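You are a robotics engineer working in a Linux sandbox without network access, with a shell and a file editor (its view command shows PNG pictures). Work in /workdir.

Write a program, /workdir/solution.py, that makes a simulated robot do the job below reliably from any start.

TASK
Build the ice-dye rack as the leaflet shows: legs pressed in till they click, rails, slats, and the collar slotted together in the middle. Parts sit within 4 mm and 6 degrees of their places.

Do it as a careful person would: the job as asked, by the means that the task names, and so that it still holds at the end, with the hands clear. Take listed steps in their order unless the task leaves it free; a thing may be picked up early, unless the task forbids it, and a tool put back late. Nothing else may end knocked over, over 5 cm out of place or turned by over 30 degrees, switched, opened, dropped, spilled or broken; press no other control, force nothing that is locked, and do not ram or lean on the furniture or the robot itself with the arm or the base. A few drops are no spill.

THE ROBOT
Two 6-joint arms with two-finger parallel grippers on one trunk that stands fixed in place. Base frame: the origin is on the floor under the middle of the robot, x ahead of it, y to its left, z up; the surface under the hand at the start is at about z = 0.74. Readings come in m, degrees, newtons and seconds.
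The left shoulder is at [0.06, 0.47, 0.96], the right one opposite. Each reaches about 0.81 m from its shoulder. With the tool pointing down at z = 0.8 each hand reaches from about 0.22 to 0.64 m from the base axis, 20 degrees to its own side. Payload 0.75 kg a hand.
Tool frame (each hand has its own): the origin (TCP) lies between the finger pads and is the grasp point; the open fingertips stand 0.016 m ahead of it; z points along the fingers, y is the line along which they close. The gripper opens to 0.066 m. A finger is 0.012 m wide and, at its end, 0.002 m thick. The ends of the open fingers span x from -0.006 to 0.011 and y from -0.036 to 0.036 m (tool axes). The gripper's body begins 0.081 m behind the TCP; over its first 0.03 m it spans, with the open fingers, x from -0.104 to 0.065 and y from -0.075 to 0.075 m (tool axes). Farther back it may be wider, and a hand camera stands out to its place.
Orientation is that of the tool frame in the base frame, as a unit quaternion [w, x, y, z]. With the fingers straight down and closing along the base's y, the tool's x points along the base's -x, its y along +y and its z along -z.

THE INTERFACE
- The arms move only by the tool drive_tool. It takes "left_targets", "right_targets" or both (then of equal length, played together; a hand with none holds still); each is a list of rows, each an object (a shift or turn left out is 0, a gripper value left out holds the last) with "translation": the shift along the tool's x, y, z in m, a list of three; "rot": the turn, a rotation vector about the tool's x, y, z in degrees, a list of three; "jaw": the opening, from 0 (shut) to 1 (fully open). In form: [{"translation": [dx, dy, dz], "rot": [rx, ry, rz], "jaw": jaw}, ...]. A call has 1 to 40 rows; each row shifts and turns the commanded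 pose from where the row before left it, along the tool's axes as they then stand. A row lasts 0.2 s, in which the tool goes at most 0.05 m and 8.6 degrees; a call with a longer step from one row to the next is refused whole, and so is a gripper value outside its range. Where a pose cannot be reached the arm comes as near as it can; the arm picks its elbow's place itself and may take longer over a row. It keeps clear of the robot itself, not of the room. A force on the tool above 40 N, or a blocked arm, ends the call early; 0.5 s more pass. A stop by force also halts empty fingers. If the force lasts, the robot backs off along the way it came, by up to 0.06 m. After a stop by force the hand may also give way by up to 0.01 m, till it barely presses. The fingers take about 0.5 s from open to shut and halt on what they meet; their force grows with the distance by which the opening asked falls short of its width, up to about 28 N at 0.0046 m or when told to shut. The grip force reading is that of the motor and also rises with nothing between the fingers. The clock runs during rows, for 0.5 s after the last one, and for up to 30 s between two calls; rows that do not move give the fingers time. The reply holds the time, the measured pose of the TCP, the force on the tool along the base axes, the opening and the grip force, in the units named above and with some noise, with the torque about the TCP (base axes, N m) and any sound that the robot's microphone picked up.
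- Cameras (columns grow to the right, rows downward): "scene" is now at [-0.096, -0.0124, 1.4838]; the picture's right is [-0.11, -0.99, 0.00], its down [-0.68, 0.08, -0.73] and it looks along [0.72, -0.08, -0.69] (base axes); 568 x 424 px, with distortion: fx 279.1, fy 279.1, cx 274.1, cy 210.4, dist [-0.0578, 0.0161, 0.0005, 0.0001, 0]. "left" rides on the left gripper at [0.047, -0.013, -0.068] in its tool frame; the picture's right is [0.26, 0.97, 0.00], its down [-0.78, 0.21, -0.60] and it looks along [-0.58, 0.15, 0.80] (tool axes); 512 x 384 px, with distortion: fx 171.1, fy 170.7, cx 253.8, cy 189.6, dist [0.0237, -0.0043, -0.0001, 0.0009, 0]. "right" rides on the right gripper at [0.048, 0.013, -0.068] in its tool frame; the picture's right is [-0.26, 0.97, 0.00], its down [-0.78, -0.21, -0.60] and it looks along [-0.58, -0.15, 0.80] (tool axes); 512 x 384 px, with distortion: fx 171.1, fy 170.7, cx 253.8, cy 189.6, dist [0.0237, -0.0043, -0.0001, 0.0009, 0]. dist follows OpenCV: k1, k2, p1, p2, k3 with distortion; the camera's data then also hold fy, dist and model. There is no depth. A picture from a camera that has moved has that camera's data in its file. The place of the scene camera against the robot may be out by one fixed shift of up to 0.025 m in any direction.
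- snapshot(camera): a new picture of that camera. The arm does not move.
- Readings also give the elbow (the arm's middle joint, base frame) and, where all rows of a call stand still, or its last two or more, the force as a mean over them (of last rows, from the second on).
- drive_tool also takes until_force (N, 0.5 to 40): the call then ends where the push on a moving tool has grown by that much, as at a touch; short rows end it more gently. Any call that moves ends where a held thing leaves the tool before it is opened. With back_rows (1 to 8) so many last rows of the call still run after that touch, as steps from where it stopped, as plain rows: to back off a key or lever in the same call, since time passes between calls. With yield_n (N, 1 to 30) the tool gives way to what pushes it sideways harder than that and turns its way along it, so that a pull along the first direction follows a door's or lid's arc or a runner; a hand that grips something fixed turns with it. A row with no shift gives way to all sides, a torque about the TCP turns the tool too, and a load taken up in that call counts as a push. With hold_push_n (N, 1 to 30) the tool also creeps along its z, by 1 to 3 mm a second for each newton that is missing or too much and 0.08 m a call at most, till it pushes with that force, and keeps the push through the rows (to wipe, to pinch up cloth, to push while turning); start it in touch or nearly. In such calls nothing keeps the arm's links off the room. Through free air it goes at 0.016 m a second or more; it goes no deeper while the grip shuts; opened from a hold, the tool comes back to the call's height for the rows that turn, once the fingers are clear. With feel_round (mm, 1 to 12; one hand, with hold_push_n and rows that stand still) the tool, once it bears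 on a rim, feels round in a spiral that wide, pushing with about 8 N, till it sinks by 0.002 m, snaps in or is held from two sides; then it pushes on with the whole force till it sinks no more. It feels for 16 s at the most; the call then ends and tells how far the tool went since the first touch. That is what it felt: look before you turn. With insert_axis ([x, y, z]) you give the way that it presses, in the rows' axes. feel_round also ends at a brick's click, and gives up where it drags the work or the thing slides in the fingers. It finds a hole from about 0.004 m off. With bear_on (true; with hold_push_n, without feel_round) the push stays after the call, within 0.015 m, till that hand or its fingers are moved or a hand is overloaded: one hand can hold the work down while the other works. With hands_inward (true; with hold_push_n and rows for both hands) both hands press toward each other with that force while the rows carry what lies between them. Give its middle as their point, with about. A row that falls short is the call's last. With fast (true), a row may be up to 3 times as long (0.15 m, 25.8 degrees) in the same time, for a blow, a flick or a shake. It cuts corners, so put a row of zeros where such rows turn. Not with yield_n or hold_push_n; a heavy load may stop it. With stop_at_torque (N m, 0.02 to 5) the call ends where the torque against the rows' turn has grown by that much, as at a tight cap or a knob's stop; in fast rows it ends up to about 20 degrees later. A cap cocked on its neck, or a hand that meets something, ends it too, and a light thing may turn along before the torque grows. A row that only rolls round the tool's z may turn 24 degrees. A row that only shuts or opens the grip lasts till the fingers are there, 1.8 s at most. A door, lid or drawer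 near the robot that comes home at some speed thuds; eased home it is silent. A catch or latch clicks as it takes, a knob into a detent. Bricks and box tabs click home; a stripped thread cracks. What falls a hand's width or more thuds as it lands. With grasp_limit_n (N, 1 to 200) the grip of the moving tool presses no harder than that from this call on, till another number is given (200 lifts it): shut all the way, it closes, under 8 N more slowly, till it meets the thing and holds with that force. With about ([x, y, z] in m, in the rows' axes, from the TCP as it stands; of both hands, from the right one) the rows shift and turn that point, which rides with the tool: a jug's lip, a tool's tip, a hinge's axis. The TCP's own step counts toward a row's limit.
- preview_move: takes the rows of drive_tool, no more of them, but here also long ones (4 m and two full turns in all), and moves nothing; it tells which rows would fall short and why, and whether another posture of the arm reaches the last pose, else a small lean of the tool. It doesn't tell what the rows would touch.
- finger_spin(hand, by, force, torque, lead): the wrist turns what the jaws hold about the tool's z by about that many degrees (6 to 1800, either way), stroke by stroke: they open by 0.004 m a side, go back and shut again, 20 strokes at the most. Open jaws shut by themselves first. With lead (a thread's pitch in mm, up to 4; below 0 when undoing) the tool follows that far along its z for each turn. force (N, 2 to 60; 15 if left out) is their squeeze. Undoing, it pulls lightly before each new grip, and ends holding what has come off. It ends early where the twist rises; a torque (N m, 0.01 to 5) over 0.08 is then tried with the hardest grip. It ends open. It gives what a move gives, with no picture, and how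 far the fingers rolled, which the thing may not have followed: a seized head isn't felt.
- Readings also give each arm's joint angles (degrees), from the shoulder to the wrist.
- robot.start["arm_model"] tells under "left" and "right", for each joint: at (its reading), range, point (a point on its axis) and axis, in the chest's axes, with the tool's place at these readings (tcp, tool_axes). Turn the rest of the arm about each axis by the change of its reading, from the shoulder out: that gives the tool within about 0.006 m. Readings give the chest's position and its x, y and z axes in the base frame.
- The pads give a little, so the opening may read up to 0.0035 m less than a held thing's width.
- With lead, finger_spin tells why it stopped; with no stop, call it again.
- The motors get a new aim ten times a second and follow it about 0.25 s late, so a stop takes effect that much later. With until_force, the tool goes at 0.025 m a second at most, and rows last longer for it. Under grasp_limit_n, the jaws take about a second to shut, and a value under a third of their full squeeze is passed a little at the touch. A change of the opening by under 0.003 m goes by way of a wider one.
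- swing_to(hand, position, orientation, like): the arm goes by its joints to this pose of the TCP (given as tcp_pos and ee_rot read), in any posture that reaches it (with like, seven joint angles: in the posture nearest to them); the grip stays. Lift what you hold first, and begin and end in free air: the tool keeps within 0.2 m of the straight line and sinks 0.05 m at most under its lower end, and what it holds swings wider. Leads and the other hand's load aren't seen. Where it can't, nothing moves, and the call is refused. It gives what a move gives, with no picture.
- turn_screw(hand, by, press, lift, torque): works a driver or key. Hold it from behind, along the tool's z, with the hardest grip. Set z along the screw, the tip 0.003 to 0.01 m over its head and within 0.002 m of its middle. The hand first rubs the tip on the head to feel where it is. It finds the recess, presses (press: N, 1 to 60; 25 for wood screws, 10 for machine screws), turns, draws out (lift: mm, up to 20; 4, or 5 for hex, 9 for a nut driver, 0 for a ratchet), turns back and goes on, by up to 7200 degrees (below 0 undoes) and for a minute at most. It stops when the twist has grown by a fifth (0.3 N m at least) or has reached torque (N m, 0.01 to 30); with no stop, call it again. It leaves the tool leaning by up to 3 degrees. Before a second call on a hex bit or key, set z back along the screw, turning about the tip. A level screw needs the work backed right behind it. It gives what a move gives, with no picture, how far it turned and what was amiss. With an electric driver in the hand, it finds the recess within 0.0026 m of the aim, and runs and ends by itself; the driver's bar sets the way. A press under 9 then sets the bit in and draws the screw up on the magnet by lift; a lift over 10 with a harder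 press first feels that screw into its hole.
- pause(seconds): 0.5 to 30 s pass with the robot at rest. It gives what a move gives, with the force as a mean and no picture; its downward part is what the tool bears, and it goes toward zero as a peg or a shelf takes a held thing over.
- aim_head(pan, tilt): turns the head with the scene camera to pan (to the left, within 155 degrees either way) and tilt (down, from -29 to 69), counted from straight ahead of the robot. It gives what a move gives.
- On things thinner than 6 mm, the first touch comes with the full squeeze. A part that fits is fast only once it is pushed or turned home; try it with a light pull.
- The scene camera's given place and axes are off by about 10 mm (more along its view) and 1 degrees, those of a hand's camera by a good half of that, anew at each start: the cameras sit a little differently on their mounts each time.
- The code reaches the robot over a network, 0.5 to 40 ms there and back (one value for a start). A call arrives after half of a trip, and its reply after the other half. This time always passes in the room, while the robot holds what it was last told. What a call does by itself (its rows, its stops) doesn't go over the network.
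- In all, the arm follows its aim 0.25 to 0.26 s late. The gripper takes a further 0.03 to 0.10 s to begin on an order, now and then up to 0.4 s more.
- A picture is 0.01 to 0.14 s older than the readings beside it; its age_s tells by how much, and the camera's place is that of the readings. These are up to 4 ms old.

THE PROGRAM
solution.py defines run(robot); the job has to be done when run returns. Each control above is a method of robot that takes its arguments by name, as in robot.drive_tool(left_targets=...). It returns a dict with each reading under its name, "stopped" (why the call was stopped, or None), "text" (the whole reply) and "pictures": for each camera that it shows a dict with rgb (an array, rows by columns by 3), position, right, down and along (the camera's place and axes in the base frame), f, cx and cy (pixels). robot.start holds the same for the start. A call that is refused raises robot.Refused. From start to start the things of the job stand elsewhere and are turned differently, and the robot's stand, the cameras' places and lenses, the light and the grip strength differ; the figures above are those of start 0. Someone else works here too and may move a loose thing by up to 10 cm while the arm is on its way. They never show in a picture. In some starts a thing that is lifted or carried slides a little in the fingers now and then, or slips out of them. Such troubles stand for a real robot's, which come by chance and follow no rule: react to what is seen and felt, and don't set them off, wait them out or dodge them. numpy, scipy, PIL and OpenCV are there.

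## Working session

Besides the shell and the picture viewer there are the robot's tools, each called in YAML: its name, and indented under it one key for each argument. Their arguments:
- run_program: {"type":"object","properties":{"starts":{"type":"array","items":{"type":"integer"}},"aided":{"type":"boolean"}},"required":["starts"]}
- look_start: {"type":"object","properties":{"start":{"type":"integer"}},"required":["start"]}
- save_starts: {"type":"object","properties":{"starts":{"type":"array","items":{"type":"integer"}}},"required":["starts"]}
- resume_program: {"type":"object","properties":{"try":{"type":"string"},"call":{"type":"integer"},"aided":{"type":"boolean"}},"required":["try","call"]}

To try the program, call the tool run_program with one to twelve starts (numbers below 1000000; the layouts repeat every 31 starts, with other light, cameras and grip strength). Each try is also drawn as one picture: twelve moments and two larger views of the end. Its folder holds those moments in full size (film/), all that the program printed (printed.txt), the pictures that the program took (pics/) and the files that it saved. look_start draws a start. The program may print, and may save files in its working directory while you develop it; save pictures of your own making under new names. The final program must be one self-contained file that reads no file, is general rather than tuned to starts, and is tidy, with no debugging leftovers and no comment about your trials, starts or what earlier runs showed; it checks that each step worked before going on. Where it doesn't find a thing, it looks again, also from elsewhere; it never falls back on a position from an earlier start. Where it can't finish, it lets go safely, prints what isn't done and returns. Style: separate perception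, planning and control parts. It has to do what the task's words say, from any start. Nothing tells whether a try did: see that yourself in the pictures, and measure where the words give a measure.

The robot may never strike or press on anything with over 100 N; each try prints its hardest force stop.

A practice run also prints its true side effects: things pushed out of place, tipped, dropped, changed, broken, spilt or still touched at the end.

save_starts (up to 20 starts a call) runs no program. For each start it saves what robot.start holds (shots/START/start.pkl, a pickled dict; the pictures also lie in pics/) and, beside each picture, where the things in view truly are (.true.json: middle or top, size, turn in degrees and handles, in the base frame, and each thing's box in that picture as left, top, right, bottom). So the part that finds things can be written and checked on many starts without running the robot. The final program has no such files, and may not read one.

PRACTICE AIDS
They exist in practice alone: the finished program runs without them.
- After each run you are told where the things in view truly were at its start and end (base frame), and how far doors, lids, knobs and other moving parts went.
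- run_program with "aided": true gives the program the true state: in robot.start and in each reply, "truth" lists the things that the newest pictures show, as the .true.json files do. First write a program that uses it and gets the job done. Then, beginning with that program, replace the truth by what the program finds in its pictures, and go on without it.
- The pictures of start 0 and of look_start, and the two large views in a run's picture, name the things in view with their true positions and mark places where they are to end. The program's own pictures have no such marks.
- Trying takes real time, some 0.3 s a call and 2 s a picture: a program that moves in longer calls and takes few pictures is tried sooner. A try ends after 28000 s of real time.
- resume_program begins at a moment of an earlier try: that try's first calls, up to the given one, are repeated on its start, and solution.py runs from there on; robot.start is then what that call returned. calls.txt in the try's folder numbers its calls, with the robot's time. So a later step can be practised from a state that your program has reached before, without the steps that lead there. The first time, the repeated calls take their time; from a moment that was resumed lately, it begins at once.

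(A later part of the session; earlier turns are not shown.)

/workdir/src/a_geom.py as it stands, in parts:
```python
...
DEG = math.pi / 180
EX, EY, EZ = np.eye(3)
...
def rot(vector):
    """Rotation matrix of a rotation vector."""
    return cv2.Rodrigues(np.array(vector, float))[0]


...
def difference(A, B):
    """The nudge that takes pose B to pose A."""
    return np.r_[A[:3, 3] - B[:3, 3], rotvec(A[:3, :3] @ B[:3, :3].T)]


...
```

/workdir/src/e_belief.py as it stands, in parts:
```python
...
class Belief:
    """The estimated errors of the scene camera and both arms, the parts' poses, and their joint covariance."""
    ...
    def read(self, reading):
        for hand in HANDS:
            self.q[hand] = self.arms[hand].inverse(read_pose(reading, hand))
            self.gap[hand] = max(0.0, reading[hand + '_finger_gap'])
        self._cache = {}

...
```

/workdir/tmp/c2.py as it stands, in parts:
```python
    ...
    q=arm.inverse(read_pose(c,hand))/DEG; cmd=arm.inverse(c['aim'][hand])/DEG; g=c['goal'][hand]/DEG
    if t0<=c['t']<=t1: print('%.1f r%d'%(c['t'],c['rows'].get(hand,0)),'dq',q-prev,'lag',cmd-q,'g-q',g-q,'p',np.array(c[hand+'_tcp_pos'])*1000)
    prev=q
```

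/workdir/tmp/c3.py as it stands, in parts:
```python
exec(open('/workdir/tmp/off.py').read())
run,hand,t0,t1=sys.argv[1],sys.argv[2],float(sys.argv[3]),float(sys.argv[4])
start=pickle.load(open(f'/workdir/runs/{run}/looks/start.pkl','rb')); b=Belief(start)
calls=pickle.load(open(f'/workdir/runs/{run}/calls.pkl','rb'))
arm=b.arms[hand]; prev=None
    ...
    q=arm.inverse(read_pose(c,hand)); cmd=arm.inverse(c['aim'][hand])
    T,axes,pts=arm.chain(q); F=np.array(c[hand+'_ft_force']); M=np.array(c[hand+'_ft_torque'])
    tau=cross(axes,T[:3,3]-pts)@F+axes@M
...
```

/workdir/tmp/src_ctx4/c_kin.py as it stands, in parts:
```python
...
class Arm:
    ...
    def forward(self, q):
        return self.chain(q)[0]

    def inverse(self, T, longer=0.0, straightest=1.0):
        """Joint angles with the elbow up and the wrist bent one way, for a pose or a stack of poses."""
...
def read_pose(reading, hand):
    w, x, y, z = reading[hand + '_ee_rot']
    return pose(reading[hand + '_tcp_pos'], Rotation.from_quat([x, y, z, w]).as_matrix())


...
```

```bash
cd /workdir; grep -v steer runs/015_start9/debug.txt | awk '$1>=600 && $1<=900' | cut -c1-230 | grep -v "< grip" | head -130
```

```text
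 601.2   40     look 104 right pa1:0.83/0.1 d[-0.3  0.1 -0.1] [-0.  -0.  -0.1] sl10:0.71/0.5 d[ 0.6  0.4 -0.7] [-0.3 -0.  -0. ] ra2:0.66/0.3 le20:0.45/0.1 bad sl12:0.96/0.3 ra3:0.77/0.0
 605.5   41     bear 2 moved [ 0.1  0.  -0.1] F [ 0.9  1.8 16.7]
 605.5   41     DESCENDED h 7.9 []
 607.1   41    < lower = False
 607.1   41    > lower sl11 r[site [-23.    0.2   7.5] lean -18 open 23 c0.6] seat(slat 72 0) [-0.2 -1.1  0.  -0.  -0.   4.3]
 608.6   41     look 105 right pa1:0.70/0.2 d[-0.  -0.   0.1] [-0.1  0.1  0. ] sl11:0.52/0.3 bad d[-1.3  0.3 -3.3] [-0.  -2.1 -0.2] sl10:0.98/0.5 ra2:0.66/0.3 sl12:0.97/0.6 ra3:0.77/0.0
 610.8   41     look 106 right pa1:0.83/0.1 d[-0.   0.  -0.1] [ 0.  0. -0.] sl10:0.72/0.4 d[-0.   0.1 -0. ] [-0.  0. -0.] ra2:0.63/0.3 le20:0.57/0.1 bad sl12:0.96/0.3 ra3:0.63/0.1
 619.4   41     bear 2 moved [ 0.2 -0.1 -0.1] F [-1.7 -0.1 12.2]
 619.4   41     DESCENDED h 6.9 []
 621.1   41    < lower = False
 621.1   41    > lower sl11 r[site [-23.1  -0.    4.8] lean -16 open 23 c0.7] seat(slat 72 0) [-2.3  0.4 -0.   0.  -0.   1.4]
 622.6   41     look 107 right pa1:0.76/0.2 d[ 0.1 -0.4 -0.1] [ 0.   0.  -0.1] sl11:0.59/0.3 d[-0.9 -0.3  0.5] [0.5 2.5 0.8] sl10:0.93/0.6 ra2:0.72/0.3 sl12:0.96/0.6
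 624.5   41     look 108 right pa1:0.85/0.1 d[0.1 0.3 0.2] [-0. -0. -0.] sl10:0.73/0.4 d[ 0.4  0.4 -0.1] [-0.2 -0.1 -0. ] ra2:0.61/0.3 le20:0.42/0.1 bad sl12:0.96/0.3 ra3:0.64/0.0
 632.0   41     bear 2 moved [ 0.1  0.3 -1.7] F [ 2.  -0.4  9.9]
 632.0   41     DESCENDED h 7.5 []
 633.6   41    < lower = False
 633.6   41    > lower sl11 r[site [-24.4  -0.2   4. ] lean -18 open 23 c0.9] seat(slat 72 0) [ 0.7 -0.8  0.   0.   0.   8.1]
 635.1   41     look 109 right pa1:0.69/0.2 d[0.1 0.1 0.2] [-0.1  0.1 -0.1] sl11:0.56/0.3 d[-1.3  0.3 -1.5] [ 0.1 -0.6 -0.1] sl10:0.91/0.5 ra2:0.63/0.3 sl12:0.96/0.5 ra3:0.70/0.0
 637.0   42     look 110 right pa1:0.85/0.1 d[-0.1  0.2 -0.1] [-0.  0. -0.] sl10:0.70/0.4 d[ 0.   0.3 -0.3] [-0.3  0.   0. ] ra2:0.64/0.3 le20:0.43/0.1 bad sl12:0.96/0.3 ra3:0.79/0.0
 643.7   42     bear 2 moved [-0.2 -0.1 -0.1] F [ 1.1  5.4 14.9]
 643.7   42     DESCENDED h 12.4 []
 645.1   42    < lower = False
 645.1   42    > lower sl11 r[site [-25.1  -0.4   2.4] lean -18 open 23 c1.2] seat(slat 72 0) [ 0.8  0.8  0.  -0.  -0.  -5.4]
 646.7   42     look 111 right pa1:0.72/0.2 d[ 0.1 -0.4 -0.1] [ 0.   0.1 -0.1] sl11:0.60/0.3 d[-1.8  0.  -0.4] [0.4 2.  0.2] sl10:0.86/0.5 ra2:0.66/0.3 sl12:0.97/0.5 ra3:0.65/0.0
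 648.6   42     look 112 right pa1:0.89/0.1 d[0.  0.1 0.3] [-0. -0. -0.] sl10:0.72/0.4 d[ 0.4  0.2 -0.1] [-0.2 -0.1  0. ] ra2:0.64/0.3 le20:0.48/0.1 bad sl12:0.96/0.3 ra3:0.69/0.0
 655.3   42     bear 2 moved [-0.2 -0.1  0.1] F [-1.3 -3.3 19.3]
 655.3   42     DESCENDED h 14.4 []
 656.7   42    < lower = False
 656.7   42    > lower sl11 r[site [-26.7  -0.6   0.5] lean -20 open 23 c1.6] seat(slat 72 0) [-1.4  0.3 -0.  -0.  -0.   1.9]
 658.2   42     look 113 right pa1:0.86/0.2 d[-0.1  0.2 -0.3] [ 0.1 -0.   0. ] sl11:0.55/0.3 bad d[-0.6  0.5 -0.2] [-0.1 -1.9 -1. ] sl10:0.85/0.5 ra2:0.64/0.3 le20:0.42/0.1 bad sl12:0.94/0.5 ra3:0.69/0.0
 660.2   42     look 114 right pa1:0.86/0.1 d[0.1 0.2 0.4] [ 0.  -0.1  0.1] ra2:0.57/0.3 bad d[0.2 0.3 0.4] [ 0.  -0.1  0.1] sl10:0.74/0.4 le20:0.43/0.2 bad sl12:0.96/0.3
 666.9   42     bear 2 moved [-0.4 -0.  -0. ] F [ 2.7  1.  15.6]
 666.9   42     DESCENDED h 13.8 []
 668.4   42    < lower = False
 668.4   42  < move = True
 668.4   42  > put_down sl11
 668.4   42   > deliver sl11 seat(slat 370 64)
 668.4   42    > lower sl11 r[site [-27.2  -0.7   1. ] lean -18 open 34 c1.3] seat(slat 370 64) [ 0.  0. -0.  0.  0.  0.]
 671.8   43     look 115 right pa1:0.72/0.2 d[ 1.  -0.1 -0.4] [ 0.1 -0.   0.1] sl11:0.75/0.3 d[4.9 1.8 3.2] [-0.  -1.6 -1.6] le20:0.68/0.1
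 674.6   43     DESCENDED h 7.0 []
 674.6   43    < lower = True
 674.6   43    > release sl11 r[site [-27.2  -0.7   1. ] lean -18 open 34 c1.3] seat(slat 370 64)
 679.6   43     look 116 right pa1:0.67/0.4 d[-0.1  0.2  0.1] [ 0.  -0.  -0.1] sl11:0.86/0.9 bad d[-1.2 -0.6  2.3] [-0.7 -1.8 -0.6] le20:0.85/0.4 ra2:0.37/0.2 bad le17:0.86/0.2
 679.6   43    < release = 
 679.6   43  < put_down = True
 679.6   43  > confirm ra3 seat(rail 0 -68)
 679.6   43   > inspect ra3
 683.2   43    look 117 right bo0:0.61/0.1 d[-0.3 -0.4 -0.5] [ 0.  -0.   0.1] pa1:0.75/0.3 d[-0.3 -0.7 -0.5] [ 0. -0.  0.] ra2:0.70/0.5 ra3:0.78/0.6 sl10:0.98/0.8 sl11:0.95/0.7 sl12:0.98/0.9 sl13:0.99/0.9 sl14:0.97/0.6 le19:0.68/0
 683.2   43  > move plan c0.8 sl11 r[site [-21.7   0.   14. ] lean -15 open 34 c0.2] -> r[site [-21.7   0.   14. ] lean -15 open 23 c0.3] seat(slat 72 0)
 683.2   43   > take sl11 r[site [-21.7   0.   14. ] lean -15 open 34 c0.2]
 686.4   43    look 118 right sl11:0.87/0.9 d[-0.6  0.5  0.8] [-0.2 -0.  -0. ] pa1:0.71/0.4 d[-0.1  0.1  0.4] [-0. -0. -0.] le20:0.81/0.4 ra2:0.86/0.2 le17:0.92/0.3
 688.0   43    look 119 right sl11:0.90/0.9 d[-1.2  0.1  1. ] [-0.3 -0.   0. ] pa1:0.70/0.2 d[-0.1 -0.2  0.4] [-0.  0. -0.]
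 691.0   43   < take = True
 692.6   43   > deliver sl11 seat(slat 72 0)
 692.6   43    > lower sl11 r[site [-21.1   0.   13.5] lean -15 open 23 c0.3] seat(slat 72 0) [-0.  0.  0.  0.  0.  0.]
 695.7   44     look 120 right pa1:0.80/0.3 d[ 0.2  0.5 -0.4] [0.1 0.  0. ] sl11:0.60/0.3 d[ 0.2 -0.6 -1.2] [0.5 3.2 1. ] sl10:0.98/0.6 ra2:0.80/0.3 sl12:0.93/0.6 bad ra3:0.43/0.0 bad
 697.9   44     look 121 right pa1:0.78/0.1 d[ 0.2 -0.4 -0.2] [ 0.   0.  -0.1] sl10:0.74/0.5 d[ 0.2 -0.3 -0.3] [-0.   0.  -0.1] ra2:0.65/0.3 le20:0.72/0.1 sl12:0.96/0.3 ra3:0.78/0.1
 706.4   44     bear 2 moved [ 0.1  0.1 -1.1] F [ 0.4  1.8 11. ]
 706.4   44     DESCENDED h 2.9 []
 708.2   44    < lower = False
 708.2   44    > lower sl11 r[site [-21.2   0.1  11.1] lean -18 open 23 c0.3] seat(slat 72 0) [ 0. -0. -0. -0. -0.  0.]
 709.7   44     look 122 right pa1:0.84/0.3 d[ 0.3 -0.1 -0.1] [-0.1  0.1 -0.1] sl11:0.57/0.3 d[-0.5  0.  -1.5] [0.2 1.6 0.2] sl10:0.98/0.6 ra2:0.73/0.3 sl12:0.96/0.6 ra3:0.78/0.0
 711.9   44     look 123 right pa1:0.80/0.1 d[-0.2  0.2  0.2] [-0. -0.  0.] sl10:0.73/0.5 d[-0.2  0.2  0.1] [-0.3  0.   0.1] ra2:0.62/0.2 sl12:0.96/0.3 ra3:0.76/0.0
 720.3   44     bear 2 moved [ 0.  -0.2 -1.1] F [1.2 1.1 7.6]
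 720.3   44     DESCENDED h 5.4 []
 722.0   44    < lower = False
 722.0   44    > lower sl11 r[site [-21.5   0.    9. ] lean -20 open 23 c0.6] seat(slat 72 0) [ -0.3   0.1  -0.   -0.   -0.  -10.4]
 723.5   44     look 124 right pa1:0.70/0.3 d[ 0.3 -0.2  0.1] [-0.1  0.1 -0. ] sl11:0.57/0.3 d[ 0.1 -0.   0.7] [0.3 3.2 0.3] sl10:0.93/0.6 ra2:0.68/0.2 sl12:0.96/0.5 ra3:0.75/0.1
 725.4   44     look 125 right pa1:0.84/0.1 d[-0.2  0.3  0.1] [-0. -0. -0.] sl10:0.75/0.5 d[-0.2  0.3  0. ] [-0.1  0.   0. ] ra2:0.72/0.2 le20:0.06/0.1 bad sl12:0.96/0.3 ra3:0.59/0.0 bad
 728.6   44     bear 2 moved [-0.  -0.5 -1.9] F [2.4 0.7 6.1]
 728.6   44     DESCENDED h 6.6 []
 730.2   44    < lower = False
 730.2   44    > lower sl11 r[site [-22.2  -0.2   8.5] lean -23 open 23 c0.8] seat(slat 72 0) [ 0.3 -0.1 -0.  -0.   0.  -2.1]
 731.7   44     look 126 right pa1:0.70/0.2 d[-0.2 -0.5 -0.5] [ 0.1 -0.   0. ] sl11:0.56/0.3 d[ 0.1 -0.1 -0.4] [0.  0.4 0.1] sl10:0.94/0.6 ra2:0.63/0.2 sl12:0.96/0.5 ra3:0.68/0.1
 733.7   45     look 127 right pa1:0.81/0.1 d[0.1 0.1 0.5] [-0.  0.  0.] sl10:0.73/0.5 d[0.2 0.  0.4] [-0.1  0.   0. ] ra2:0.71/0.2 sl12:0.96/0.3 ra3:0.83/0.0
 742.2   45     bear 2 moved [ 0.5  0.1 -0.5] F [ 0.9  1.7 15.5]
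 742.2   45     DESCENDED h 6.4 []
 743.8   45    < lower = False
 743.8   45    > lower sl11 r[site [-22.   -0.1   8. ] lean -24 open 23 c0.8] seat(slat 72 0) [ -0.5  -0.2   0.   -0.    0.  -10.4]
 745.3   45     look 128 right pa1:0.70/0.2 d[-0.3  0.  -0.3] [-0.   0.  -0.1] sl11:0.52/0.3 bad d[ 2.2 -0.1  2.8] [-0.1  1.7  0.1] sl10:0.94/0.6 ra2:0.61/0.2 sl12:0.98/0.6 ra3:0.60/0.1
 747.3   45     look 129 right pa1:0.81/0.1 d[0.1 0.1 0.1] [-0.  -0.1 -0. ] sl10:0.76/0.5 d[0.1 0.1 0. ] [-0.1 -0.1  0. ] ra2:0.72/0.2 sl12:0.96/0.4 ra3:0.76/0.0
 751.5   45     bear 2 moved [ 0.2 -0.2 -0.1] F [ 0.8  0.  15.4]
 751.5   45     DESCENDED h 3.3 []
 753.3   45    < lower = False
 753.3   45    > lower sl11 r[site [-21.5   0.1  10.8] lean -25 open 23 c0.5] seat(slat 72 0) [1.6 0.9 0.  0.  0.  2.6]
 754.8   45     look 130 right pa1:0.71/0.2 d[-0.3  0.1  0.1] [ 0.  -0.   0.1] sl11:0.60/0.4 d[-1.7 -0.  -1.4] [ 0.1 -3.8 -0.8] sl10:0.96/0.6 ra2:0.69/0.2 sl12:0.98/0.6 ra3:0.63/0.1
 757.0   45     look 131 right pa1:0.82/0.1 d[0.  0.1 0.3] [0. 0. 0.] sl10:0.72/0.5 d[-0.   0.1  0.3] [0. 0. 0.] ra2:0.72/0.2 sl12:0.96/0.3 ra3:0.68/0.0
 765.4   45     bear 2 moved [-0.   0.  -0.1] F [ 1.  -2.5  9.6]
 765.4   45     DESCENDED h 4.0 []
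 767.3   45    < lower = False
 767.3   45    > lower sl11 r[site [-21.8   0.3  10.3] lean -21 open 23 c0.4] seat(slat 72 0) [ 0.6 -0.2 -0.   0.  -0.  -1.7]
 768.8   45     look 132 right pa1:0.71/0.3 d[ 0.3  0.5 -0. ] [ 0.  -0.   0.1] sl11:0.57/0.3 d[ 0.2 -0.1  0.8] [0.1 1.1 0.3] sl10:0.97/0.6 ra2:0.72/0.2 sl12:0.95/0.6 ra3:0.67/0.1
 770.8   45     look 133 right pa1:0.83/0.1 d[-0.3  0.1  0. ] [ 0.  -0.1 -0. ] sl10:0.74/0.5 d[-0.2  0.1  0. ] [ 0.  -0.1 -0. ] ra2:0.69/0.2 sl12:0.96/0.4 ra3:0.72/0.0
 775.0   45     bear 2 moved [0. 0. 0.] F [-1.7 -3.9 12.5]
 775.0   45     DESCENDED h 4.8 []
 776.6   45    < lower = False
 776.6   45  < move = True
 776.6   45  > put_down sl11
 776.6   46   > deliver sl11 seat(slat 370 88)
 776.6   46    > lower sl11 r[site [-22.1   0.2  10.7] lean -22 open 34 c1.1] seat(slat 370 88) [-0. -0.  0. -0. -0.  0.]
 780.1   46     look 134 right pa1:0.83/0.2 d[ 0.6 -0.2 -0.6] [ 0. -0.  0.] sl11:0.38/0.3 bad d[ 0. -0. -0.] [ 0. -0. -0.]
 782.7   46     DESCENDED h 5.4 []
 782.7   46    < lower = True
 782.7   46    > release sl11 r[site [-22.1   0.2  10.7] lean -22 open 34 c1.1] seat(slat 370 88)
 788.2   46     look 135 right pa1:0.76/0.3 d[ 0.1 -0.2  0.3] [ 0. -0. -0.] sl11:0.98/0.8 d[20.4  0.4 -0.2] [-0.1  2.8 -0.6]
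 788.2   46    < release = 
 788.2   46  < put_down = True
 788.2   46  > move plan c0.8 sl11 r[site [-21.7   0.   14. ] lean -15 open 34 c0.1] -> r[site [-21.7   0.   14. ] lean -15 open 23 c0.3] seat(slat 72 0)
 788.2   46   > take sl11 r[site [-21.7   0.   14. ] lean -15 open 34 c0.1]
 789.5   46    look 136 right sl11:0.98/0.9 d[ 2.9  0.1 -1.2] [-0.2 -1.1 -0.2] pa1:0.70/0.4 d[-0.4 -0.4 -0.2] [-0.  0. -0.] le20:0.75/0.2 ra2:0.82/0.2 le17:0.91/0.3
 791.1   46    look 137 right sl11:0.98/0.9 d[ 2.7 -0.2 -1.1] [-0.2 -1.1 -0. ] pa1:0.70/0.2 d[ 0.3 -0.2  0.3] [-0.   0.   0.1]
 796.3   46   < take = True
 798.0   46   > deliver sl11 seat(slat 72 0)
 798.0   46    > lower sl11 r[site [-21.7   0.   14.3] lean -15 open 23 c0.3] seat(slat 72 0) [-0.  0.  0. -0. -0. -0.]
 801.2   46     look 138 right pa1:0.82/0.3 d[ 0.3  0.5 -0.2] [-0. -0.  0.] sl11:0.54/0.3 bad d[ 0.7 -0.7 -0.4] [0.5 3.5 0.9] sl10:0.98/0.6 ra2:0.81/0.3 sl12:0.98/0.6
 803.1   46     look 139 right pa1:0.80/0.1 d[ 0.2  0.1 -0.4] [ 0.  0. -0.] sl10:0.72/0.5 d[ 0.2  0.1 -0.3] [ 0.  0. -0.] ra2:0.59/0.3 bad sl12:0.97/0.4 ra3:0.62/0.0
 811.7   47     bear 2 moved [ 0.5  0.7 -1.1] F [-2.1 -4.3  3.8]
 811.7   47     DESCENDED h 4.0 []
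 813.3   47    < lower = False
 813.3   47    > lower sl11 r[site [-21.7   0.3  12.8] lean -19 open 23 c0.3] seat(slat 72 0) [ 0. -0. -0.  0. -0. -0.]
 814.8   47     look 140 right pa1:0.86/0.3 d[-0.1  0.3  0.3] [ 0.  -0.   0.1] sl11:0.57/0.3 d[-0.6  0.1 -1.3] [-0.  -1.  -0.3] sl10:0.98/0.6 ra2:0.77/0.3 sl12:0.98/0.6 ra3:0.47/0.0 bad
 816.8   47     look 141 right pa1:0.80/0.1 d[ 0.  -0.1 -0.1] [ 0.  -0.1  0. ] sl10:0.74/0.5 d[ 0.1 -0.1 -0. ] [ 0.1 -0.1 -0. ] ra2:0.58/0.3 bad le20:0.66/0.1 sl12:0.96/0.4 ra3:0.67/0.0
 825.4   47     bear 2 moved [-0.8 -0.9 -2.1] F [3.2 1.4 5.3]
 825.4   47     DESCENDED h 3.1 []
 827.3   47    < lower = False
 827.3   47    > lower sl11 r[site [-21.7   0.3  11.8] lean -18 open 23 c0.3] seat(slat 72 0) [-0.5  0.6 -0.  -0.  -0.   5.1]
 828.8   47     look 142 right pa1:0.89/0.3 d[ 0.2 -0.5 -0.1] [-0.   0.1 -0.1] sl11:0.54/0.3 bad d[-1.1 -0.1 -2.2] [0.3 1.9 0.6] sl10:0.97/0.6 ra2:0.72/0.3 sl12:0.96/0.6 ra3:0.72/0.0
 831.0   47     look 143 right pa1:0.82/0.1 d[ 0.1 -0.1  0.1] [-0.1 -0.  -0.1] sl10:0.73/0.5 d[ 0.2 -0.1 -0. ] [-0.1 -0.  -0.1] ra2:0.58/0.3 bad le20:0.62/0.1 sl12:0.96/0.3 ra3:0.80/0.0
 836.0   47     bear 2 moved [ 0.1  0.1 -0. ] F [ 0.7  0.4 16.8]
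 836.0   47     DESCENDED h 8.2 []
```

```bash
cd /workdir; grep -n "long wall\|short wall" runs/015_start*/debug.txt | grep -v "> deliver" | cut -c1-200 | head -40
```

```text
runs/015_start10/debug.txt:11:  32.2   20  < pan_place (seat(leg -105 -68) seat(leg -105 68) seat(leg 105 -68) seat(leg 105 68) seat(rail 0 -68) seat(rail 0 68) seat(slat -72 0) seat(slat -36 0) seat(
runs/015_start10/debug.txt:152: 193.7   34  < pan_place (seat(leg 105 -68) seat(rail 0 -68) seat(rail 0 68) seat(slat -72 0) seat(slat -36 0) seat(slat 0 0) seat(slat 36 0) seat(slat 72 0) seat(long w
runs/015_start10/debug.txt:165: 208.9   35  < pan_place (seat(leg 105 -68) seat(rail 0 -68) seat(rail 0 68) seat(slat -72 0) seat(slat -36 0) seat(slat 0 0) seat(slat 36 0) seat(slat 72 0) seat(long w
runs/015_start10/debug.txt:178: 224.5   37  < pan_place (seat(leg 105 -68) seat(rail 0 -68) seat(rail 0 68) seat(slat -72 0) seat(slat -36 0) seat(slat 0 0) seat(slat 36 0) seat(slat 72 0) seat(long w
runs/015_start12/debug.txt:11:  31.5   20  < pan_place (seat(leg -105 -68) seat(leg -105 68) seat(leg 105 -68) seat(leg 105 68) seat(rail 0 -68) seat(rail 0 68) seat(slat -72 0) seat(slat -36 0) seat(
runs/015_start12/debug.txt:12:  31.5   20  > move plan c0.6 sh7 r[site [ 2.  0. 18.] lean 0 open 32 c0.0] -> r[site [ 2.  0. 18.] lean 0 open 32 c0.0] seat(short wall 574 -344)
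runs/015_start12/debug.txt:22:  42.7   21    > lower sh7 r[site [ 4.5  0.  16.7] lean -0 open 32 c0.0] seat(short wall 574 -344) [ 0. -0.  0.  0. -0.  0.]
runs/015_start12/debug.txt:28:  50.0   21    > release sh7 r[site [ 4.5  0.  16.7] lean -0 open 32 c0.0] seat(short wall 574 -344)
runs/015_start12/debug.txt:764: 776.3   44  > move plan c0.2 lo5 r[site [-20.1   0.   16. ] lean -15 open 32 c0.0] -> r[site [-20.1   0.   16. ] lean -15 open 32 c0.1] seat(long wall 0 -46)
runs/015_start12/debug.txt:769: 782.8   45  > move plan c0.2 lo4 r[site [23.9  0.  15. ] lean 15 open 32 c0.0] -> r[site [23.9  0.  15. ] lean 15 open 32 c0.1] seat(long wall 0 -46)
runs/015_start12/debug.txt:779: 791.9   45    > lower lo4 r[site [25.2  0.  15.3] lean 15 open 32 c0.1] seat(long wall 0 -46) [ 0. -0. -0.  0. -0. -0.]
runs/015_start12/debug.txt:793: 807.9   46    > release lo4 r[site [25.2  0.  15.3] lean 15 open 32 c0.1] seat(long wall 0 -46)
runs/015_start12/debug.txt:799: 812.5   46  > move plan c2.8 lo5 r[site [-47.   0. -14.] lean 0 open 32 c0.0] HANDOVER -> l[site [-40.1   0.   16. ] lean -15 open 32 c0.0] seat(long wall 0 46)
runs/015_start12/debug.txt:810: 823.1   46    > hand_over lo5 plan c2.5 lo5 r[site [-47.7   0.  -10.8] lean 0 open 0 c0.0] HANDOVER -> l[site [-40.1   0.   16. ] lean -15 open 32 c0.0] seat(long wall 
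runs/015_start12/debug.txt:821: 843.7   47    > lower lo5 l[site [39.9 -0.  17.8] lean -15 open 32 c0.0] seat(long wall 0 46) [-0. -0.  0. -0. -0.  0.]
runs/015_start12/debug.txt:835: 858.4   47    > release lo5 l[site [39.9 -0.  17.8] lean -15 open 32 c0.0] seat(long wall 0 46)
runs/015_start12/debug.txt:840: 863.0   47    > confirm lo5 seat(long wall 0 46)
runs/015_start12/debug.txt:844: 869.8   47  > move plan c0.0 lo5 r[site [ 2.  0. 14.] lean 0 open 32 c0.0] -> r[site [ 2.  0. 14.] lean 0 open 32 c0.0] seat(long wall 0 46)
runs/015_start12/debug.txt:849: 871.5   48  > move plan c3.7 lo5 l[site [ 45.1   0.  -16. ] lean -15 open 32 c0.0] HANDOVER -> r[site [19.9  0.  16. ] lean -15 open 32 c0.0] seat(long wall 0 46)
runs/015_start12/debug.txt:859: 884.5   48    > hand_over lo5 plan c2.3 lo5 l[site [ 45.2   0.  -15.6] lean -15 open 0 c0.0] HANDOVER -> r[site [19.9  0.  16. ] lean -15 open 32 c0.0] seat(long wall 0
runs/015_start12/debug.txt:873: 909.9   49    > lower lo5 r[site [-19.5   0.   16.1] lean -15 open 32 c0.0] seat(long wall 0 46) [-0.  0.  0. -0. -0. -0.]
runs/015_start12/debug.txt:887: 925.1   49    > release lo5 r[site [-19.5   0.   16.1] lean -15 open 32 c0.0] seat(long wall 0 46)
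runs/015_start12/debug.txt:896: 937.5   50  > move plan c0.7 sh8 r[site [ 7.4  0.  18.9] lean 30 open 32 c0.0] -> r[site [ 7.4  0.  18.9] lean 30 open 32 c0.4] seat(short wall 66 0)
runs/015_start12/debug.txt:908: 950.6   50    > lower sh8 r[site [ 8.9  0.  18.7] lean 30 open 32 c0.4] seat(short wall 66 0) [ 0. -0. -0.  0. -0. -0.]
runs/015_start12/debug.txt:924: 967.8   50    > release sh8 r[site [ 8.9  0.  18.7] lean 30 open 32 c0.4] seat(short wall 66 0)
runs/015_start12/debug.txt:929: 972.1   50    > confirm sh8 seat(short wall 66 0)
runs/015_start12/debug.txt:933: 980.3   51  > move plan c0.2 sh8 l[site [-15.6   0.   20. ] lean -15 open 32 c0.0] -> l[site [-15.6   0.   20. ] lean -15 open 32 c0.1] seat(short wall 66 0)
runs/015_start12/debug.txt:943: 989.2   51    > lower sh8 l[site [15.6 -0.  18.6] lean -15 open 32 c0.1] seat(short wall 66 0) [-0.  0. -0. -0. -0.  0.]
runs/015_start12/debug.txt:962:1005.5   51    > lower sh8 l[site [11.3  0.4 16.1] lean -16 open 32 c0.2] seat(short wall 66 0) [ 0. -0.  0. -0. -0.  0.]
runs/015_start12/debug.txt:979:1018.9   52    > release sh8 l[site [11.3  0.4 16.1] lean -16 open 32 c0.2] seat(short wall 66 0)
runs/015_start12/debug.txt:984:1023.2   52    > confirm sh8 seat(short wall 66 0)
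runs/015_start12/debug.txt:988:1026.0   52  > move plan c0.3 sh8 l[site [-4.   0.  20.9] lean -30 open 32 c0.0] -> l[site [-4.   0.  20.9] lean -30 open 32 c0.0] seat(short wall 66 0)
runs/015_start12/debug.txt:994:1032.0   52  > move plan c1.0 sh8 l[site [-4.   0.  20.9] lean -30 open 32 c0.5] -> l[site [-4.   0.  20.9] lean -30 open 32 c0.0] seat(short wall 66 0)
runs/015_start12/debug.txt:1003:1039.8   53    > lower sh8 l[site [ 4.9 -0.  25.9] lean -30 open 32 c0.0] seat(short wall 66 0) [ 0.  0. -0.  0. -0.  0.]
runs/015_start12/debug.txt:1019:1053.8   53    > lower sh8 l[site [ 4.9 -0.  25.9] lean -30 open 32 c0.0] seat(short wall 66 0) [-0. -0. -0.  0. -0. -0.]
runs/015_start12/debug.txt:1036:1068.4   54    > lower sh8 l[site [ 4.9 -0.  25.9] lean -30 open 32 c0.0] seat(short wall 66 0) [-0.6  0.7 -0.   0.   0.  -1.1]
runs/015_start12/debug.txt:1054:1083.7   54    > lower sh8 l[site [ 4.9 -0.  25.9] lean -30 open 32 c0.0] seat(short wall 66 0) [-0.5 -1.  -0.  -0.   0.  11.1]
runs/015_start12/debug.txt:1072:1100.5   55    > lower sh8 l[site [ 4.9 -0.  25.9] lean -30 open 32 c0.0] seat(short wall 66 0) [-1.3 -1.2 -0.  -0.  -0.  -8. ]
runs/015_start12/debug.txt:1090:1117.5   55    > lower sh8 l[site [ 4.9 -0.  25.9] lean -30 open 32 c0.0] seat(short wall 66 0) [ 1.3 -0.3  0.  -0.   0.   1.4]
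runs/015_start12/debug.txt:1108:1134.5   55    > lower sh8 l[site [ 4.9 -0.  25.9] lean -30 open 32 c0.0] seat(short wall 66 0) [-0.4  2.6 -0.  -0.   0.  -0.3]
```

```bash
cd /workdir; sed -n '779,798p;821,848p;908,932p' runs/015_start12/debug.txt | sed 's/  */ /g' | cut -c1-190
```

```text
 791.9 45 > lower lo4 r[site [25.2 0. 15.3] lean 15 open 32 c0.1] seat(long wall 0 -46) [ 0. -0. -0. 0. -0. -0.]
 798.6 46 look 154 right pa1:0.71/0.1 d[1.4 0.9 0.5] [-0.1 0.1 -0. ] lo4:0.81/0.4 d[-1.6 -0.1 1.4] [-1. -0.9 -0.4] sl12:0.96/0.5 sl14:0.95/0.9 sl10:0.95/0.9 ra3:0.73/0.3
 800.7 46 steer z881.0 err [-1.9 1.5 -3.7] [-0.6 0.5 0.4] F [1.5 0.9 1.3]
 800.7 46 look 155 right pa1:0.92/0.1 d[-0.2 -0.3 0.1] [ 0.1 -0. -0. ] ra3:0.83/0.2 d[-0.2 0. 1.1] [-0.7 0.3 -0.2] sl12:0.97/0.4 sl14:0.95/0.9 sl10:0.93/0.9
 801.5 46 steer z877.0 err [-0.4 0.9 -5.7] [0.1 0.3 0.1] F [5.1 4.5 9.7]
 802.4 46 steer z876.0 err [-0.4 0.9 -4.7] [ 0.2 0.2 -0.1] F [3.8 4.2 5.6]
 803.2 46 steer z876.0 err [-0.4 0.8 -4.6] [ 0.2 0.2 -0.1] F [4.1 4.4 2.6]
 803.9 46 steer z876.0 err [-0.4 0.7 -4.6] [ 0.2 0.2 -0.1] F [4.4 4.1 2.5]
 804.6 46 steer z876.0 err [-1.3 -0.8 -4.6] [-0.3 0.5 0.1] F [0.3 1.5 3. ]
 805.5 46 steer z876.0 err [-1.3 -1.9 -4.3] [-0.6 0.5 0.2] F [-4.3 -2.7 -0.7]
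 806.2 46 steer z876.0 err [-1.1 -2.5 -4. ] [-0.8 0.5 0.2] F [-2.8 -2. 1.4]
 806.9 46 steer z873.0 err [ 0.7 -1.4 -1.2] [-0.4 -0.1 -0. ] F [2.3 2.9 0.2]
 807.9 46 DESCENDED h -1.7 []
 807.9 46 < lower = True
 807.9 46 > release lo4 r[site [25.2 0. 15.3] lean 15 open 32 c0.1] seat(long wall 0 -46)
 809.5 46 < grip right 32 = 32.3
 812.5 46 look 156 right pa1:0.81/0.4 d[ 0.1 0.4 -0.1] [-0. -0. 0.1] lo4:0.77/0.8 d[ 1.5 0.3 -0.3] [-0.1 0.3 0.7] sl13:0.92/0.6 sl12:0.92/0.6 sl11:0.96/0.9 sl14:0.96/0.9 sl10:0.97/0.9
 812.5 46 < release = 
 812.5 46 ACCEPT? lo4 [-0. -1.5 -0.2] 1.5 mm 0.7 deg
 812.5 46 < move = True
 843.7 47 > lower lo5 l[site [39.9 -0. 17.8] lean -15 open 32 c0.0] seat(long wall 0 46) [-0. -0. 0. -0. -0. 0.]
 849.4 47 look 162 left pa1:0.76/0.2 d[ 1. -0.7 0.6] [0.1 0.1 0. ] lo5:0.65/0.6 d[0.6 0.1 0.1] [-0.2 0.8 0.1] sl14:0.95/0.5 sl10:0.91/0.6 sl11:0.95/0.6 ra2:0.78/0.3
 851.5 47 steer z881.9 err [ 0.3 0.2 -2.4] [ 0.4 0.1 -0.4] F [ 0.5 -0.2 1.1]
 851.5 47 look 163 left pa1:0.61/0.2 d[ 0.1 0.1 -0. ] [-0.1 0. -0. ] sl14:0.93/0.1 d[0.1 0.1 0. ] [-0.1 0.1 -0. ] sl10:0.89/0.6 sl11:0.87/0.6 ra2:0.86/0.3
 852.4 47 steer z877.9 err [-0.2 1. -3.1] [ 0.3 -0.1 -0.1] F [ 1.7 -3. 1.3]
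 853.1 47 steer z876.9 err [-0.3 0.9 -2.3] [ 0.2 -0. -0.2] F [ 0.6 -1. 1.7]
 853.8 47 steer z876.9 err [-0.3 0.8 -2.3] [ 0.2 -0. -0.2] F [-2.6 3.9 1. ]
 854.5 47 steer z876.9 err [-1.3 0.2 -1.7] [0.1 0.6 0.3] F [-2.8 3.5 0.6]
 855.3 47 steer z876.9 err [-0.8 -0.3 -1.6] [-0. 0.4 0.1] F [-1.8 2.1 0.2]
 856.0 47 steer z876.9 err [-0.9 0. -1.6] [-0. 0.4 0.1] F [-2.9 2.9 -0.1]
 856.8 47 steer z876.9 err [-0.3 -0. -1.7] [ 0.1 0.2 -0. ] F [-3.3 4.1 0.4]
 857.5 47 steer z873.9 err [-0.2 -0. 1.3] [ 0.1 0.2 -0. ] F [-2.4 3.1 -0.1]
 858.4 47 DESCENDED h 0.4 []
 858.4 47 < lower = True
 858.4 47 > release lo5 l[site [39.9 -0. 17.8] lean -15 open 32 c0.0] seat(long wall 0 46)
 860.5 47 < grip left 32 = 32.3
 863.0 47 look 164 left pa1:0.71/0.1 d[-0.3 -0. 0. ] [ 0.1 -0.1 0. ] lo5:0.74/1.0 d[-1. 1.1 0.5] [-1.7 -0.5 0.6] lo4:0.80/0.9 sl12:0.90/0.7 sl14:0.91/0.7 sl10:0.94/0.7 sl11:0.95/0.7
 863.0 47 < release = 
 863.0 47 ACCEPT? lo5 [-1.3 -2.7 -0.2] 3.0 mm 2.2 deg
 863.0 47 > confirm lo5 seat(long wall 0 46)
 863.0 47 > inspect lo5
 869.8 47 look 165 right bo0:0.94/0.3 d[ 0. -0.1 -0.2] [ 0.1 -0.1 0. ] pa1:0.84/0.5 d[-0. -0.1 -0.1] [ 0.1 -0.1 -0. ] ra2:0.78/0.8 ra3:0.77/0.3 lo4:0.92/0.5 lo5:0.87/1.0 sl10:0.80/0.6 sl11:0
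 869.8 47 < move = True
 869.8 47 > move plan c0.0 lo5 r[site [ 2. 0. 14.] lean 0 open 32 c0.0] -> r[site [ 2. 0. 14.] lean 0 open 32 c0.0] seat(long wall 0 46)
 869.8 47 > take lo5 r[site [ 2. 0. 14.] lean 0 open 32 c0.0]
 871.5 48 look 166 right lo5:0.86/0.7 d[0.7 0.7 2. ] [178. 0.4 2.1] pa1:0.75/0.2 d[0.4 0.2 0.3] [-0. 0.1 -0.1] lo4:0.87/0.8 sl12:0.87/0.7 sl13:0.86/0.6 sl14:0.89/0.7 sl10:0.78/0.7
 871.5 48 < take = False
 871.5 48 < move = True
 950.6 50 > lower sh8 r[site [ 8.9 0. 18.7] lean 30 open 32 c0.4] seat(short wall 66 0) [ 0. -0. -0. 0. -0. -0.]
 956.8 50 look 179 right pa1:0.64/0.2 bad d[ 1.2 -0.3 -0.3] [-0. 0.1 -0.1] sh8:0.82/0.6 d[-0.1 -0.1 -0. ] [0.3 0.1 0. ] lo5:0.75/0.3 lo4:0.89/0.9 sl12:0.75/0.6 sl10:0.97/0.4 sl14:0.94/0.5
 958.8 50 steer z923.1 err [-0.5 0.2 -3.8] [-0.7 -0.1 0.1] F [1.1 2.2 1.6]
 958.8 50 look 180 right pa1:0.75/0.2 d[-0.5 -0.2 -0. ] [ 0. -0. 0.1] lo5:0.81/0.3 d[-0.4 -0.1 -0.1] [ 0.1 -0.1 0.1] lo4:0.87/0.8 sl10:0.96/0.4 sl14:0.89/0.5
 959.6 50 steer z919.1 err [-0.2 0.5 -2.8] [-0.8 -0.1 0.3] F [0.5 2. 2. ]
 960.4 50 steer z915.1 err [-0.9 0.3 -6.9] [-0.6 0.1 0.3] F [2.2 4.1 0.9]
 961.1 50 steer z912.1 err [-1.4 0.5 -4.3] [-0.4 0.4 0.1] F [ 1.3 1.7 -1.2]
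 961.8 50 steer z909.1 err [-1.4 0.5 -3.2] [-0.2 0.2 -0.2] F [1.5 3.7 1.1]
 962.6 50 steer z906.1 err [-0.5 1. -0.7] [ 0. 0.2 -0.2] F [1.4 3.4 1.1]
 963.3 50 steer z903.1 err [-0.8 0.4 -3.1] [ 0. 0.3 -0.2] F [0.3 2.9 1.1]
 964.0 50 steer z900.1 err [-0.7 -0.7 -4. ] [-0.1 0.1 -0.1] F [-1.2 -1.9 0. ]
 964.8 50 steer z897.1 err [-0.6 -0.7 -1.1] [-0.1 0.1 -0.1] F [-0.2 -0.6 0. ]
 965.5 50 steer z894.1 err [-0.1 -0.1 2.1] [-0. 0.1 0. ] F [0.7 2. 1. ]
 966.2 50 steer z891.1 err [0.5 0.2 1.4] [ 0.2 -0.2 -0. ] F [0.6 1.8 1.3]
 967.8 50 DESCENDED h 1.1 []
 967.8 50 < lower = True
 967.8 50 > release sh8 r[site [ 8.9 0. 18.7] lean 30 open 32 c0.4] seat(short wall 66 0)
 969.4 50 < grip right 32 = 31.9
 972.1 50 look 181 right pa1:0.80/0.3 d[0.1 0.2 0. ] [-0.1 -0.1 0.2] sh8:0.78/1.0 d[-2.3 0.2 3.3] [ 0.5 -0.3 0.5] lo5:0.67/0.4 lo4:0.87/0.9 sl12:0.83/0.3 sl10:0.90/0.7 sl14:0.87/0.4
 972.1 50 < release = 
 972.1 50 ACCEPT? sh8 [ 0.6 -3.1 0.3] 3.1 mm 1.1 deg
 972.1 50 > confirm sh8 seat(short wall 66 0)
 972.1 50 > inspect sh8
 980.3 51 look 182 left bo0:0.57/0.4 d[-0.2 -0.2 -0.2] [ 0.1 0. -0.1] pa1:0.87/0.4 d[-0.2 -0.2 -0.3] [ 0.1 0. -0.1] ra2:0.78/0.3 ra3:0.56/0.3 bad lo4:0.87/0.9 lo5:0.82/0.4 sh8:0.89/0.8 sl10:
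 980.3 51 < move = True
```

```bash
cd /workdir; cat > tmp/c4.py <<'EOF'
exec(open('/workdir/tmp/off.py').read())
for run,hand in (('015_start14','right'),('015_start9','right'),('015_start12','right'),('015_start12','left')):
    start=pickle.load(open(f'/workdir/runs/{run}/looks/start.pkl','rb')); b=Belief(start)
    calls=pickle.load(open(f'/workdir/runs/{run}/calls.pkl','rb'))
    arm=b.arms[hand]
    q=np.array([arm.inverse(read_pose(c,hand)) for c in calls]); cmd=np.array([arm.inverse(c['aim'][hand]) for c in calls])
    load=np.array([arm.load(x) for x in q]); n=np.array([c['rows'].get(hand,0) for c in calls]); z=np.array([c[hand+'_tcp_pos'][2] for c in calls])
    dq=np.diff(q,axis=0,prepend=q[:1])/DEG; lag=(cmd-q)/DEG
    F=np.array([c[hand+'_ft_force'] for c in calls])
    res=np.full(lag.shape,np.nan); print(run,hand)
    for j in range(6):
        m=(n>0)&(n<6)&(np.abs(dq[:,j])>0.5)&(np.abs(dq[:,j])<8)&(F[:,2]<3.5)
        L=load[:,[1,2,4].index(j)] if j in (1,2,4) else 0*z
        A=np.c_[np.ones(len(z)),np.sign(dq[:,j]),L-L[m].mean(),(L-L[m].mean())*np.sign(dq[:,j])]
        co=np.linalg.lstsq(A[m],lag[m,j],rcond=None)[0]; res[m,j]=(lag[:,j]-A@co)[m]
        print('  j',j,m.sum(),'mid,fric,sag/Nm,fric/Nm',co,'load',L[m].mean().round(2),'sd',np.nanstd(res[:,j]).round(2))
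    m=~np.isnan(res[:,[1,2,4]]).any(1); out=[]
    for i in np.flatnonzero(m):
        r=np.nan_to_num(res[i])*[0,1,1,0,1,0]*DEG; d=difference(arm.forward(q[i]+r),arm.forward(q[i])); R=rot(EZ*q[i,0])
        out.append([(R.T@d[:3])[0]*1000,d[2]*1000,(R.T@d[3:])[1]/DEG,*(r[[1,2,4]]/DEG)])
    out=np.array(out); print('  n',len(out),'sd radial,z,pitch,q1,q2,q4',out.std(0)); print(np.corrcoef(out.T)[[0,1,3,4]])
EOF
timeout 300 python3 tmp/c4.py
```

```text
015_start14 right
  j 0 15 mid,fric,sag/Nm,fric/Nm [-0.09  0.19  0.    0.  ] load 0.0 sd 0.12
  j 1 85 mid,fric,sag/Nm,fric/Nm [-0.43  0.96 -0.07 -0.02] load 7.81 sd 0.72
  j 2 66 mid,fric,sag/Nm,fric/Nm [-0.04  0.5   0.12  0.02] load 3.52 sd 0.35
  j 3 51 mid,fric,sag/Nm,fric/Nm [0.17 0.12 0.   0.  ] load 0.0 sd 0.44
  j 4 87 mid,fric,sag/Nm,fric/Nm [-0.2   0.16 -0.46 -0.08] load 0.13 sd 0.31
  j 5 48 mid,fric,sag/Nm,fric/Nm [-0.1   0.19  0.    0.  ] load 0.0 sd 0.33
  n 29 sd radial,z,pitch,q1,q2,q4 [1.91 9.33 0.9  0.92 0.37 0.3 ]
[[ 1.    0.89 -0.89 -0.78 -0.34  0.14]
 [ 0.89  1.   -0.98 -0.97  0.    0.02]
 [-0.78 -0.97  0.97  1.   -0.23  0.17]
 [-0.34  0.   -0.07 -0.23  1.   -0.82]]
015_start9 right
  j 0 42 mid,fric,sag/Nm,fric/Nm [-0.26  0.25  0.    0.  ] load 0.0 sd 0.17
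  j 1 270 mid,fric,sag/Nm,fric/Nm [-0.69  0.97 -0.15  0.03] load 7.85 sd 0.63
  j 2 381 mid,fric,sag/Nm,fric/Nm [-0.1   0.37 -0.14 -0.22] load 3.57 sd 0.75
  j 3 211 mid,fric,sag/Nm,fric/Nm [0.14 0.2  0.   0.  ] load 0.0 sd 0.35
  j 4 482 mid,fric,sag/Nm,fric/Nm [-0.1   0.16 -2.42 -0.41] load 0.08 sd 0.46
  j 5 294 mid,fric,sag/Nm,fric/Nm [0.  0.2 0.  0. ] load 0.0 sd 0.36
  n 147 sd radial,z,pitch,q1,q2,q4 [2.63 8.2  0.86 0.78 0.76 0.45]
[[ 1.    0.72 -0.81 -0.37 -0.79  0.43]
 [ 0.72  1.   -0.95 -0.88 -0.38  0.36]
 [-0.37 -0.88  0.82  1.   -0.11  0.01]
 [-0.79 -0.38  0.38 -0.11  1.   -0.78]]
015_start12 right
  j 0 52 mid,fric,sag/Nm,fric/Nm [-0.15  0.16  0.    0.  ] load 0.0 sd 0.15
  j 1 213 mid,fric,sag/Nm,fric/Nm [-0.7   0.97 -0.24  0.14] load 7.91 sd 0.64
  j 2 253 mid,fric,sag/Nm,fric/Nm [0.26 0.39 0.16 0.03] load 3.49 sd 0.44
  j 3 134 mid,fric,sag/Nm,fric/Nm [0.15 0.14 0.   0.  ] load 0.0 sd 0.36
  j 4 289 mid,fric,sag/Nm,fric/Nm [-0.03  0.29 -0.89 -0.1 ] load 0.04 sd 0.44
  j 5 162 mid,fric,sag/Nm,fric/Nm [-0.02  0.17  0.    0.  ] load 0.0 sd 0.28
  n 123 sd radial,z,pitch,q1,q2,q4 [1.42 6.61 0.71 0.75 0.45 0.43]
[[ 1.    0.67 -0.73 -0.49 -0.49  0.15]
 [ 0.67  1.   -0.92 -0.94 -0.1   0.23]
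 [-0.49 -0.94  0.93  1.   -0.24  0.05]
 [-0.49 -0.1  -0.08 -0.24  1.   -0.8 ]]
015_start12 left
  j 0 19 mid,fric,sag/Nm,fric/Nm [0.12 0.23 0.   0.  ] load 0.0 sd 0.11
  j 1 125 mid,fric,sag/Nm,fric/Nm [-0.61  1.06 -0.12 -0.04] load 8.21 sd 0.61
  j 2 151 mid,fric,sag/Nm,fric/Nm [ 0.22  0.38 -0.   -0.13] load 3.67 sd 0.5
  j 3 105 mid,fric,sag/Nm,fric/Nm [0.13 0.19 0.   0.  ] load 0.0 sd 0.41
  j 4 190 mid,fric,sag/Nm,fric/Nm [-0.12  0.18 -0.27 -0.1 ] load 0.07 sd 0.32
  j 5 147 mid,fric,sag/Nm,fric/Nm [-0.15  0.14  0.    0.  ] load 0.0 sd 0.37
  n 62 sd radial,z,pitch,q1,q2,q4 [1.08 7.33 0.7  0.8  0.48 0.32]
[[ 1.    0.44 -0.44 -0.18 -0.61  0.46]
 [ 0.44  1.   -0.97 -0.94  0.17 -0.02]
 [-0.18 -0.94  0.94  1.   -0.48  0.3 ]
 [-0.61  0.17 -0.22 -0.48  1.   -0.87]]
```

```bash
cd /workdir; cat > tmp/c5.py <<'EOF'
exec(open('/workdir/tmp/off.py').read())
run,hand='015_start12','right'
start=pickle.load(open(f'/workdir/runs/{run}/looks/start.pkl','rb')); b=Belief(start)
print(start['arm_model'][hand]['range'])
calls=pickle.load(open(f'/workdir/runs/{run}/calls.pkl','rb'))
print(np.percentile([c[hand+'_joint angles'][2] for c in calls],[0,5,50,95,100]))
for run,hand in (('015_start9','right'),('015_start12','right'),('015_start12','left')):
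    start=pickle.load(open(f'/workdir/runs/{run}/looks/start.pkl','rb')); b=Belief(start); arm=b.arms[hand]
    calls=pickle.load(open(f'/workdir/runs/{run}/calls.pkl','rb'))
    q=np.array([arm.inverse(read_pose(c,hand)) for c in calls])/DEG; cmd=np.array([arm.inverse(c['aim'][hand]) for c in calls])/DEG
    n=np.array([c['rows'].get(hand,0) for c in calls]); F=np.array([c[hand+'_ft_force'] for c in calls])
    dq=np.diff(q,axis=0,prepend=q[:1]); dc=np.diff(cmd,axis=0,prepend=cmd[:1]); lag=cmd-q
    m=(n==1)&(np.roll(n,1)==1)&(np.abs(dc).max(1)<1.5)&(F[:,2]<3.5)&(np.abs(dc).max(1)>1e-4)
    print(run,hand,m.sum())
    for j in (0,1,2,3,4,5):
        i=np.flatnonzero(m); A=np.c_[np.ones(len(i)),lag[i-1,j],dc[i,j]]
        co=np.linalg.lstsq(A,dq[i,j],rcond=None)[0]
        print('  j',j,'dq = c + a*prevlag + b*dcmd',co,'sd',(dq[i,j]-A@co).std().round(2),'|dq| pct',np.percentile(np.abs(dq[i,j]),[25,50,75,90]))
EOF
timeout 300 python3 tmp/c5.py
```

```text
[[-175.0, 175.0], [-104.0, 70.0], [0.0, 0.0], [2.0, 178.0], [-175.0, 175.0], [-105.0, 126.0], [-175.0, 175.0]]
[0. 0. 0. 0. 0.]
015_start9 right 547
  j 0 dq = c + a*prevlag + b*dcmd [0.01 0.08 0.6 ] sd 0.05 |dq| pct [0.01 0.02 0.05 0.11]
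  j 1 dq = c + a*prevlag + b*dcmd [0.07 0.11 0.39] sd 0.14 |dq| pct [0.02 0.04 0.09 0.17]
  j 2 dq = c + a*prevlag + b*dcmd [0.05 0.06 0.63] sd 0.2 |dq| pct [0.04 0.1  0.26 0.48]
  j 3 dq = c + a*prevlag + b*dcmd [-0.01  0.15  0.88] sd 0.13 |dq| pct [0.01 0.06 0.14 0.29]
  j 4 dq = c + a*prevlag + b*dcmd [-0.04  0.14  0.78] sd 0.24 |dq| pct [0.07 0.18 0.48 0.76]
  j 5 dq = c + a*prevlag + b*dcmd [-0.01  0.12  0.8 ] sd 0.16 |dq| pct [0.02 0.07 0.15 0.34]
015_start12 right 267
  j 0 dq = c + a*prevlag + b*dcmd [0.02 0.11 0.76] sd 0.05 |dq| pct [0.01 0.02 0.04 0.07]
  j 1 dq = c + a*prevlag + b*dcmd [0.09 0.2  0.45] sd 0.14 |dq| pct [0.02 0.05 0.14 0.34]
  j 2 dq = c + a*prevlag + b*dcmd [-0.07  0.28  0.58] sd 0.21 |dq| pct [0.05 0.11 0.28 0.53]
  j 3 dq = c + a*prevlag + b*dcmd [-0.02  0.17  0.66] sd 0.15 |dq| pct [0.01 0.08 0.17 0.3 ]
  j 4 dq = c + a*prevlag + b*dcmd [-0.03  0.26  0.68] sd 0.24 |dq| pct [0.06 0.22 0.53 0.9 ]
  j 5 dq = c + a*prevlag + b*dcmd [0.   0.27 0.69] sd 0.17 |dq| pct [0.03 0.09 0.19 0.41]
015_start12 left 180
  j 0 dq = c + a*prevlag + b*dcmd [-0.01  0.06  0.85] sd 0.04 |dq| pct [0.01 0.02 0.05 0.07]
  j 1 dq = c + a*prevlag + b*dcmd [0.04 0.12 0.62] sd 0.15 |dq| pct [0.03 0.08 0.18 0.42]
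  j 2 dq = c + a*prevlag + b*dcmd [-0.08  0.34  0.69] sd 0.25 |dq| pct [0.07 0.2  0.45 0.76]
  j 3 dq = c + a*prevlag + b*dcmd [0.   0.21 0.92] sd 0.18 |dq| pct [0.03 0.08 0.17 0.36]
  j 4 dq = c + a*prevlag + b*dcmd [0.05 0.41 0.85] sd 0.25 |dq| pct [0.13 0.32 0.57 0.84]
  j 5 dq = c + a*prevlag + b*dcmd [0.02 0.33 0.95] sd 0.22 |dq| pct [0.06 0.16 0.33 0.54]
```

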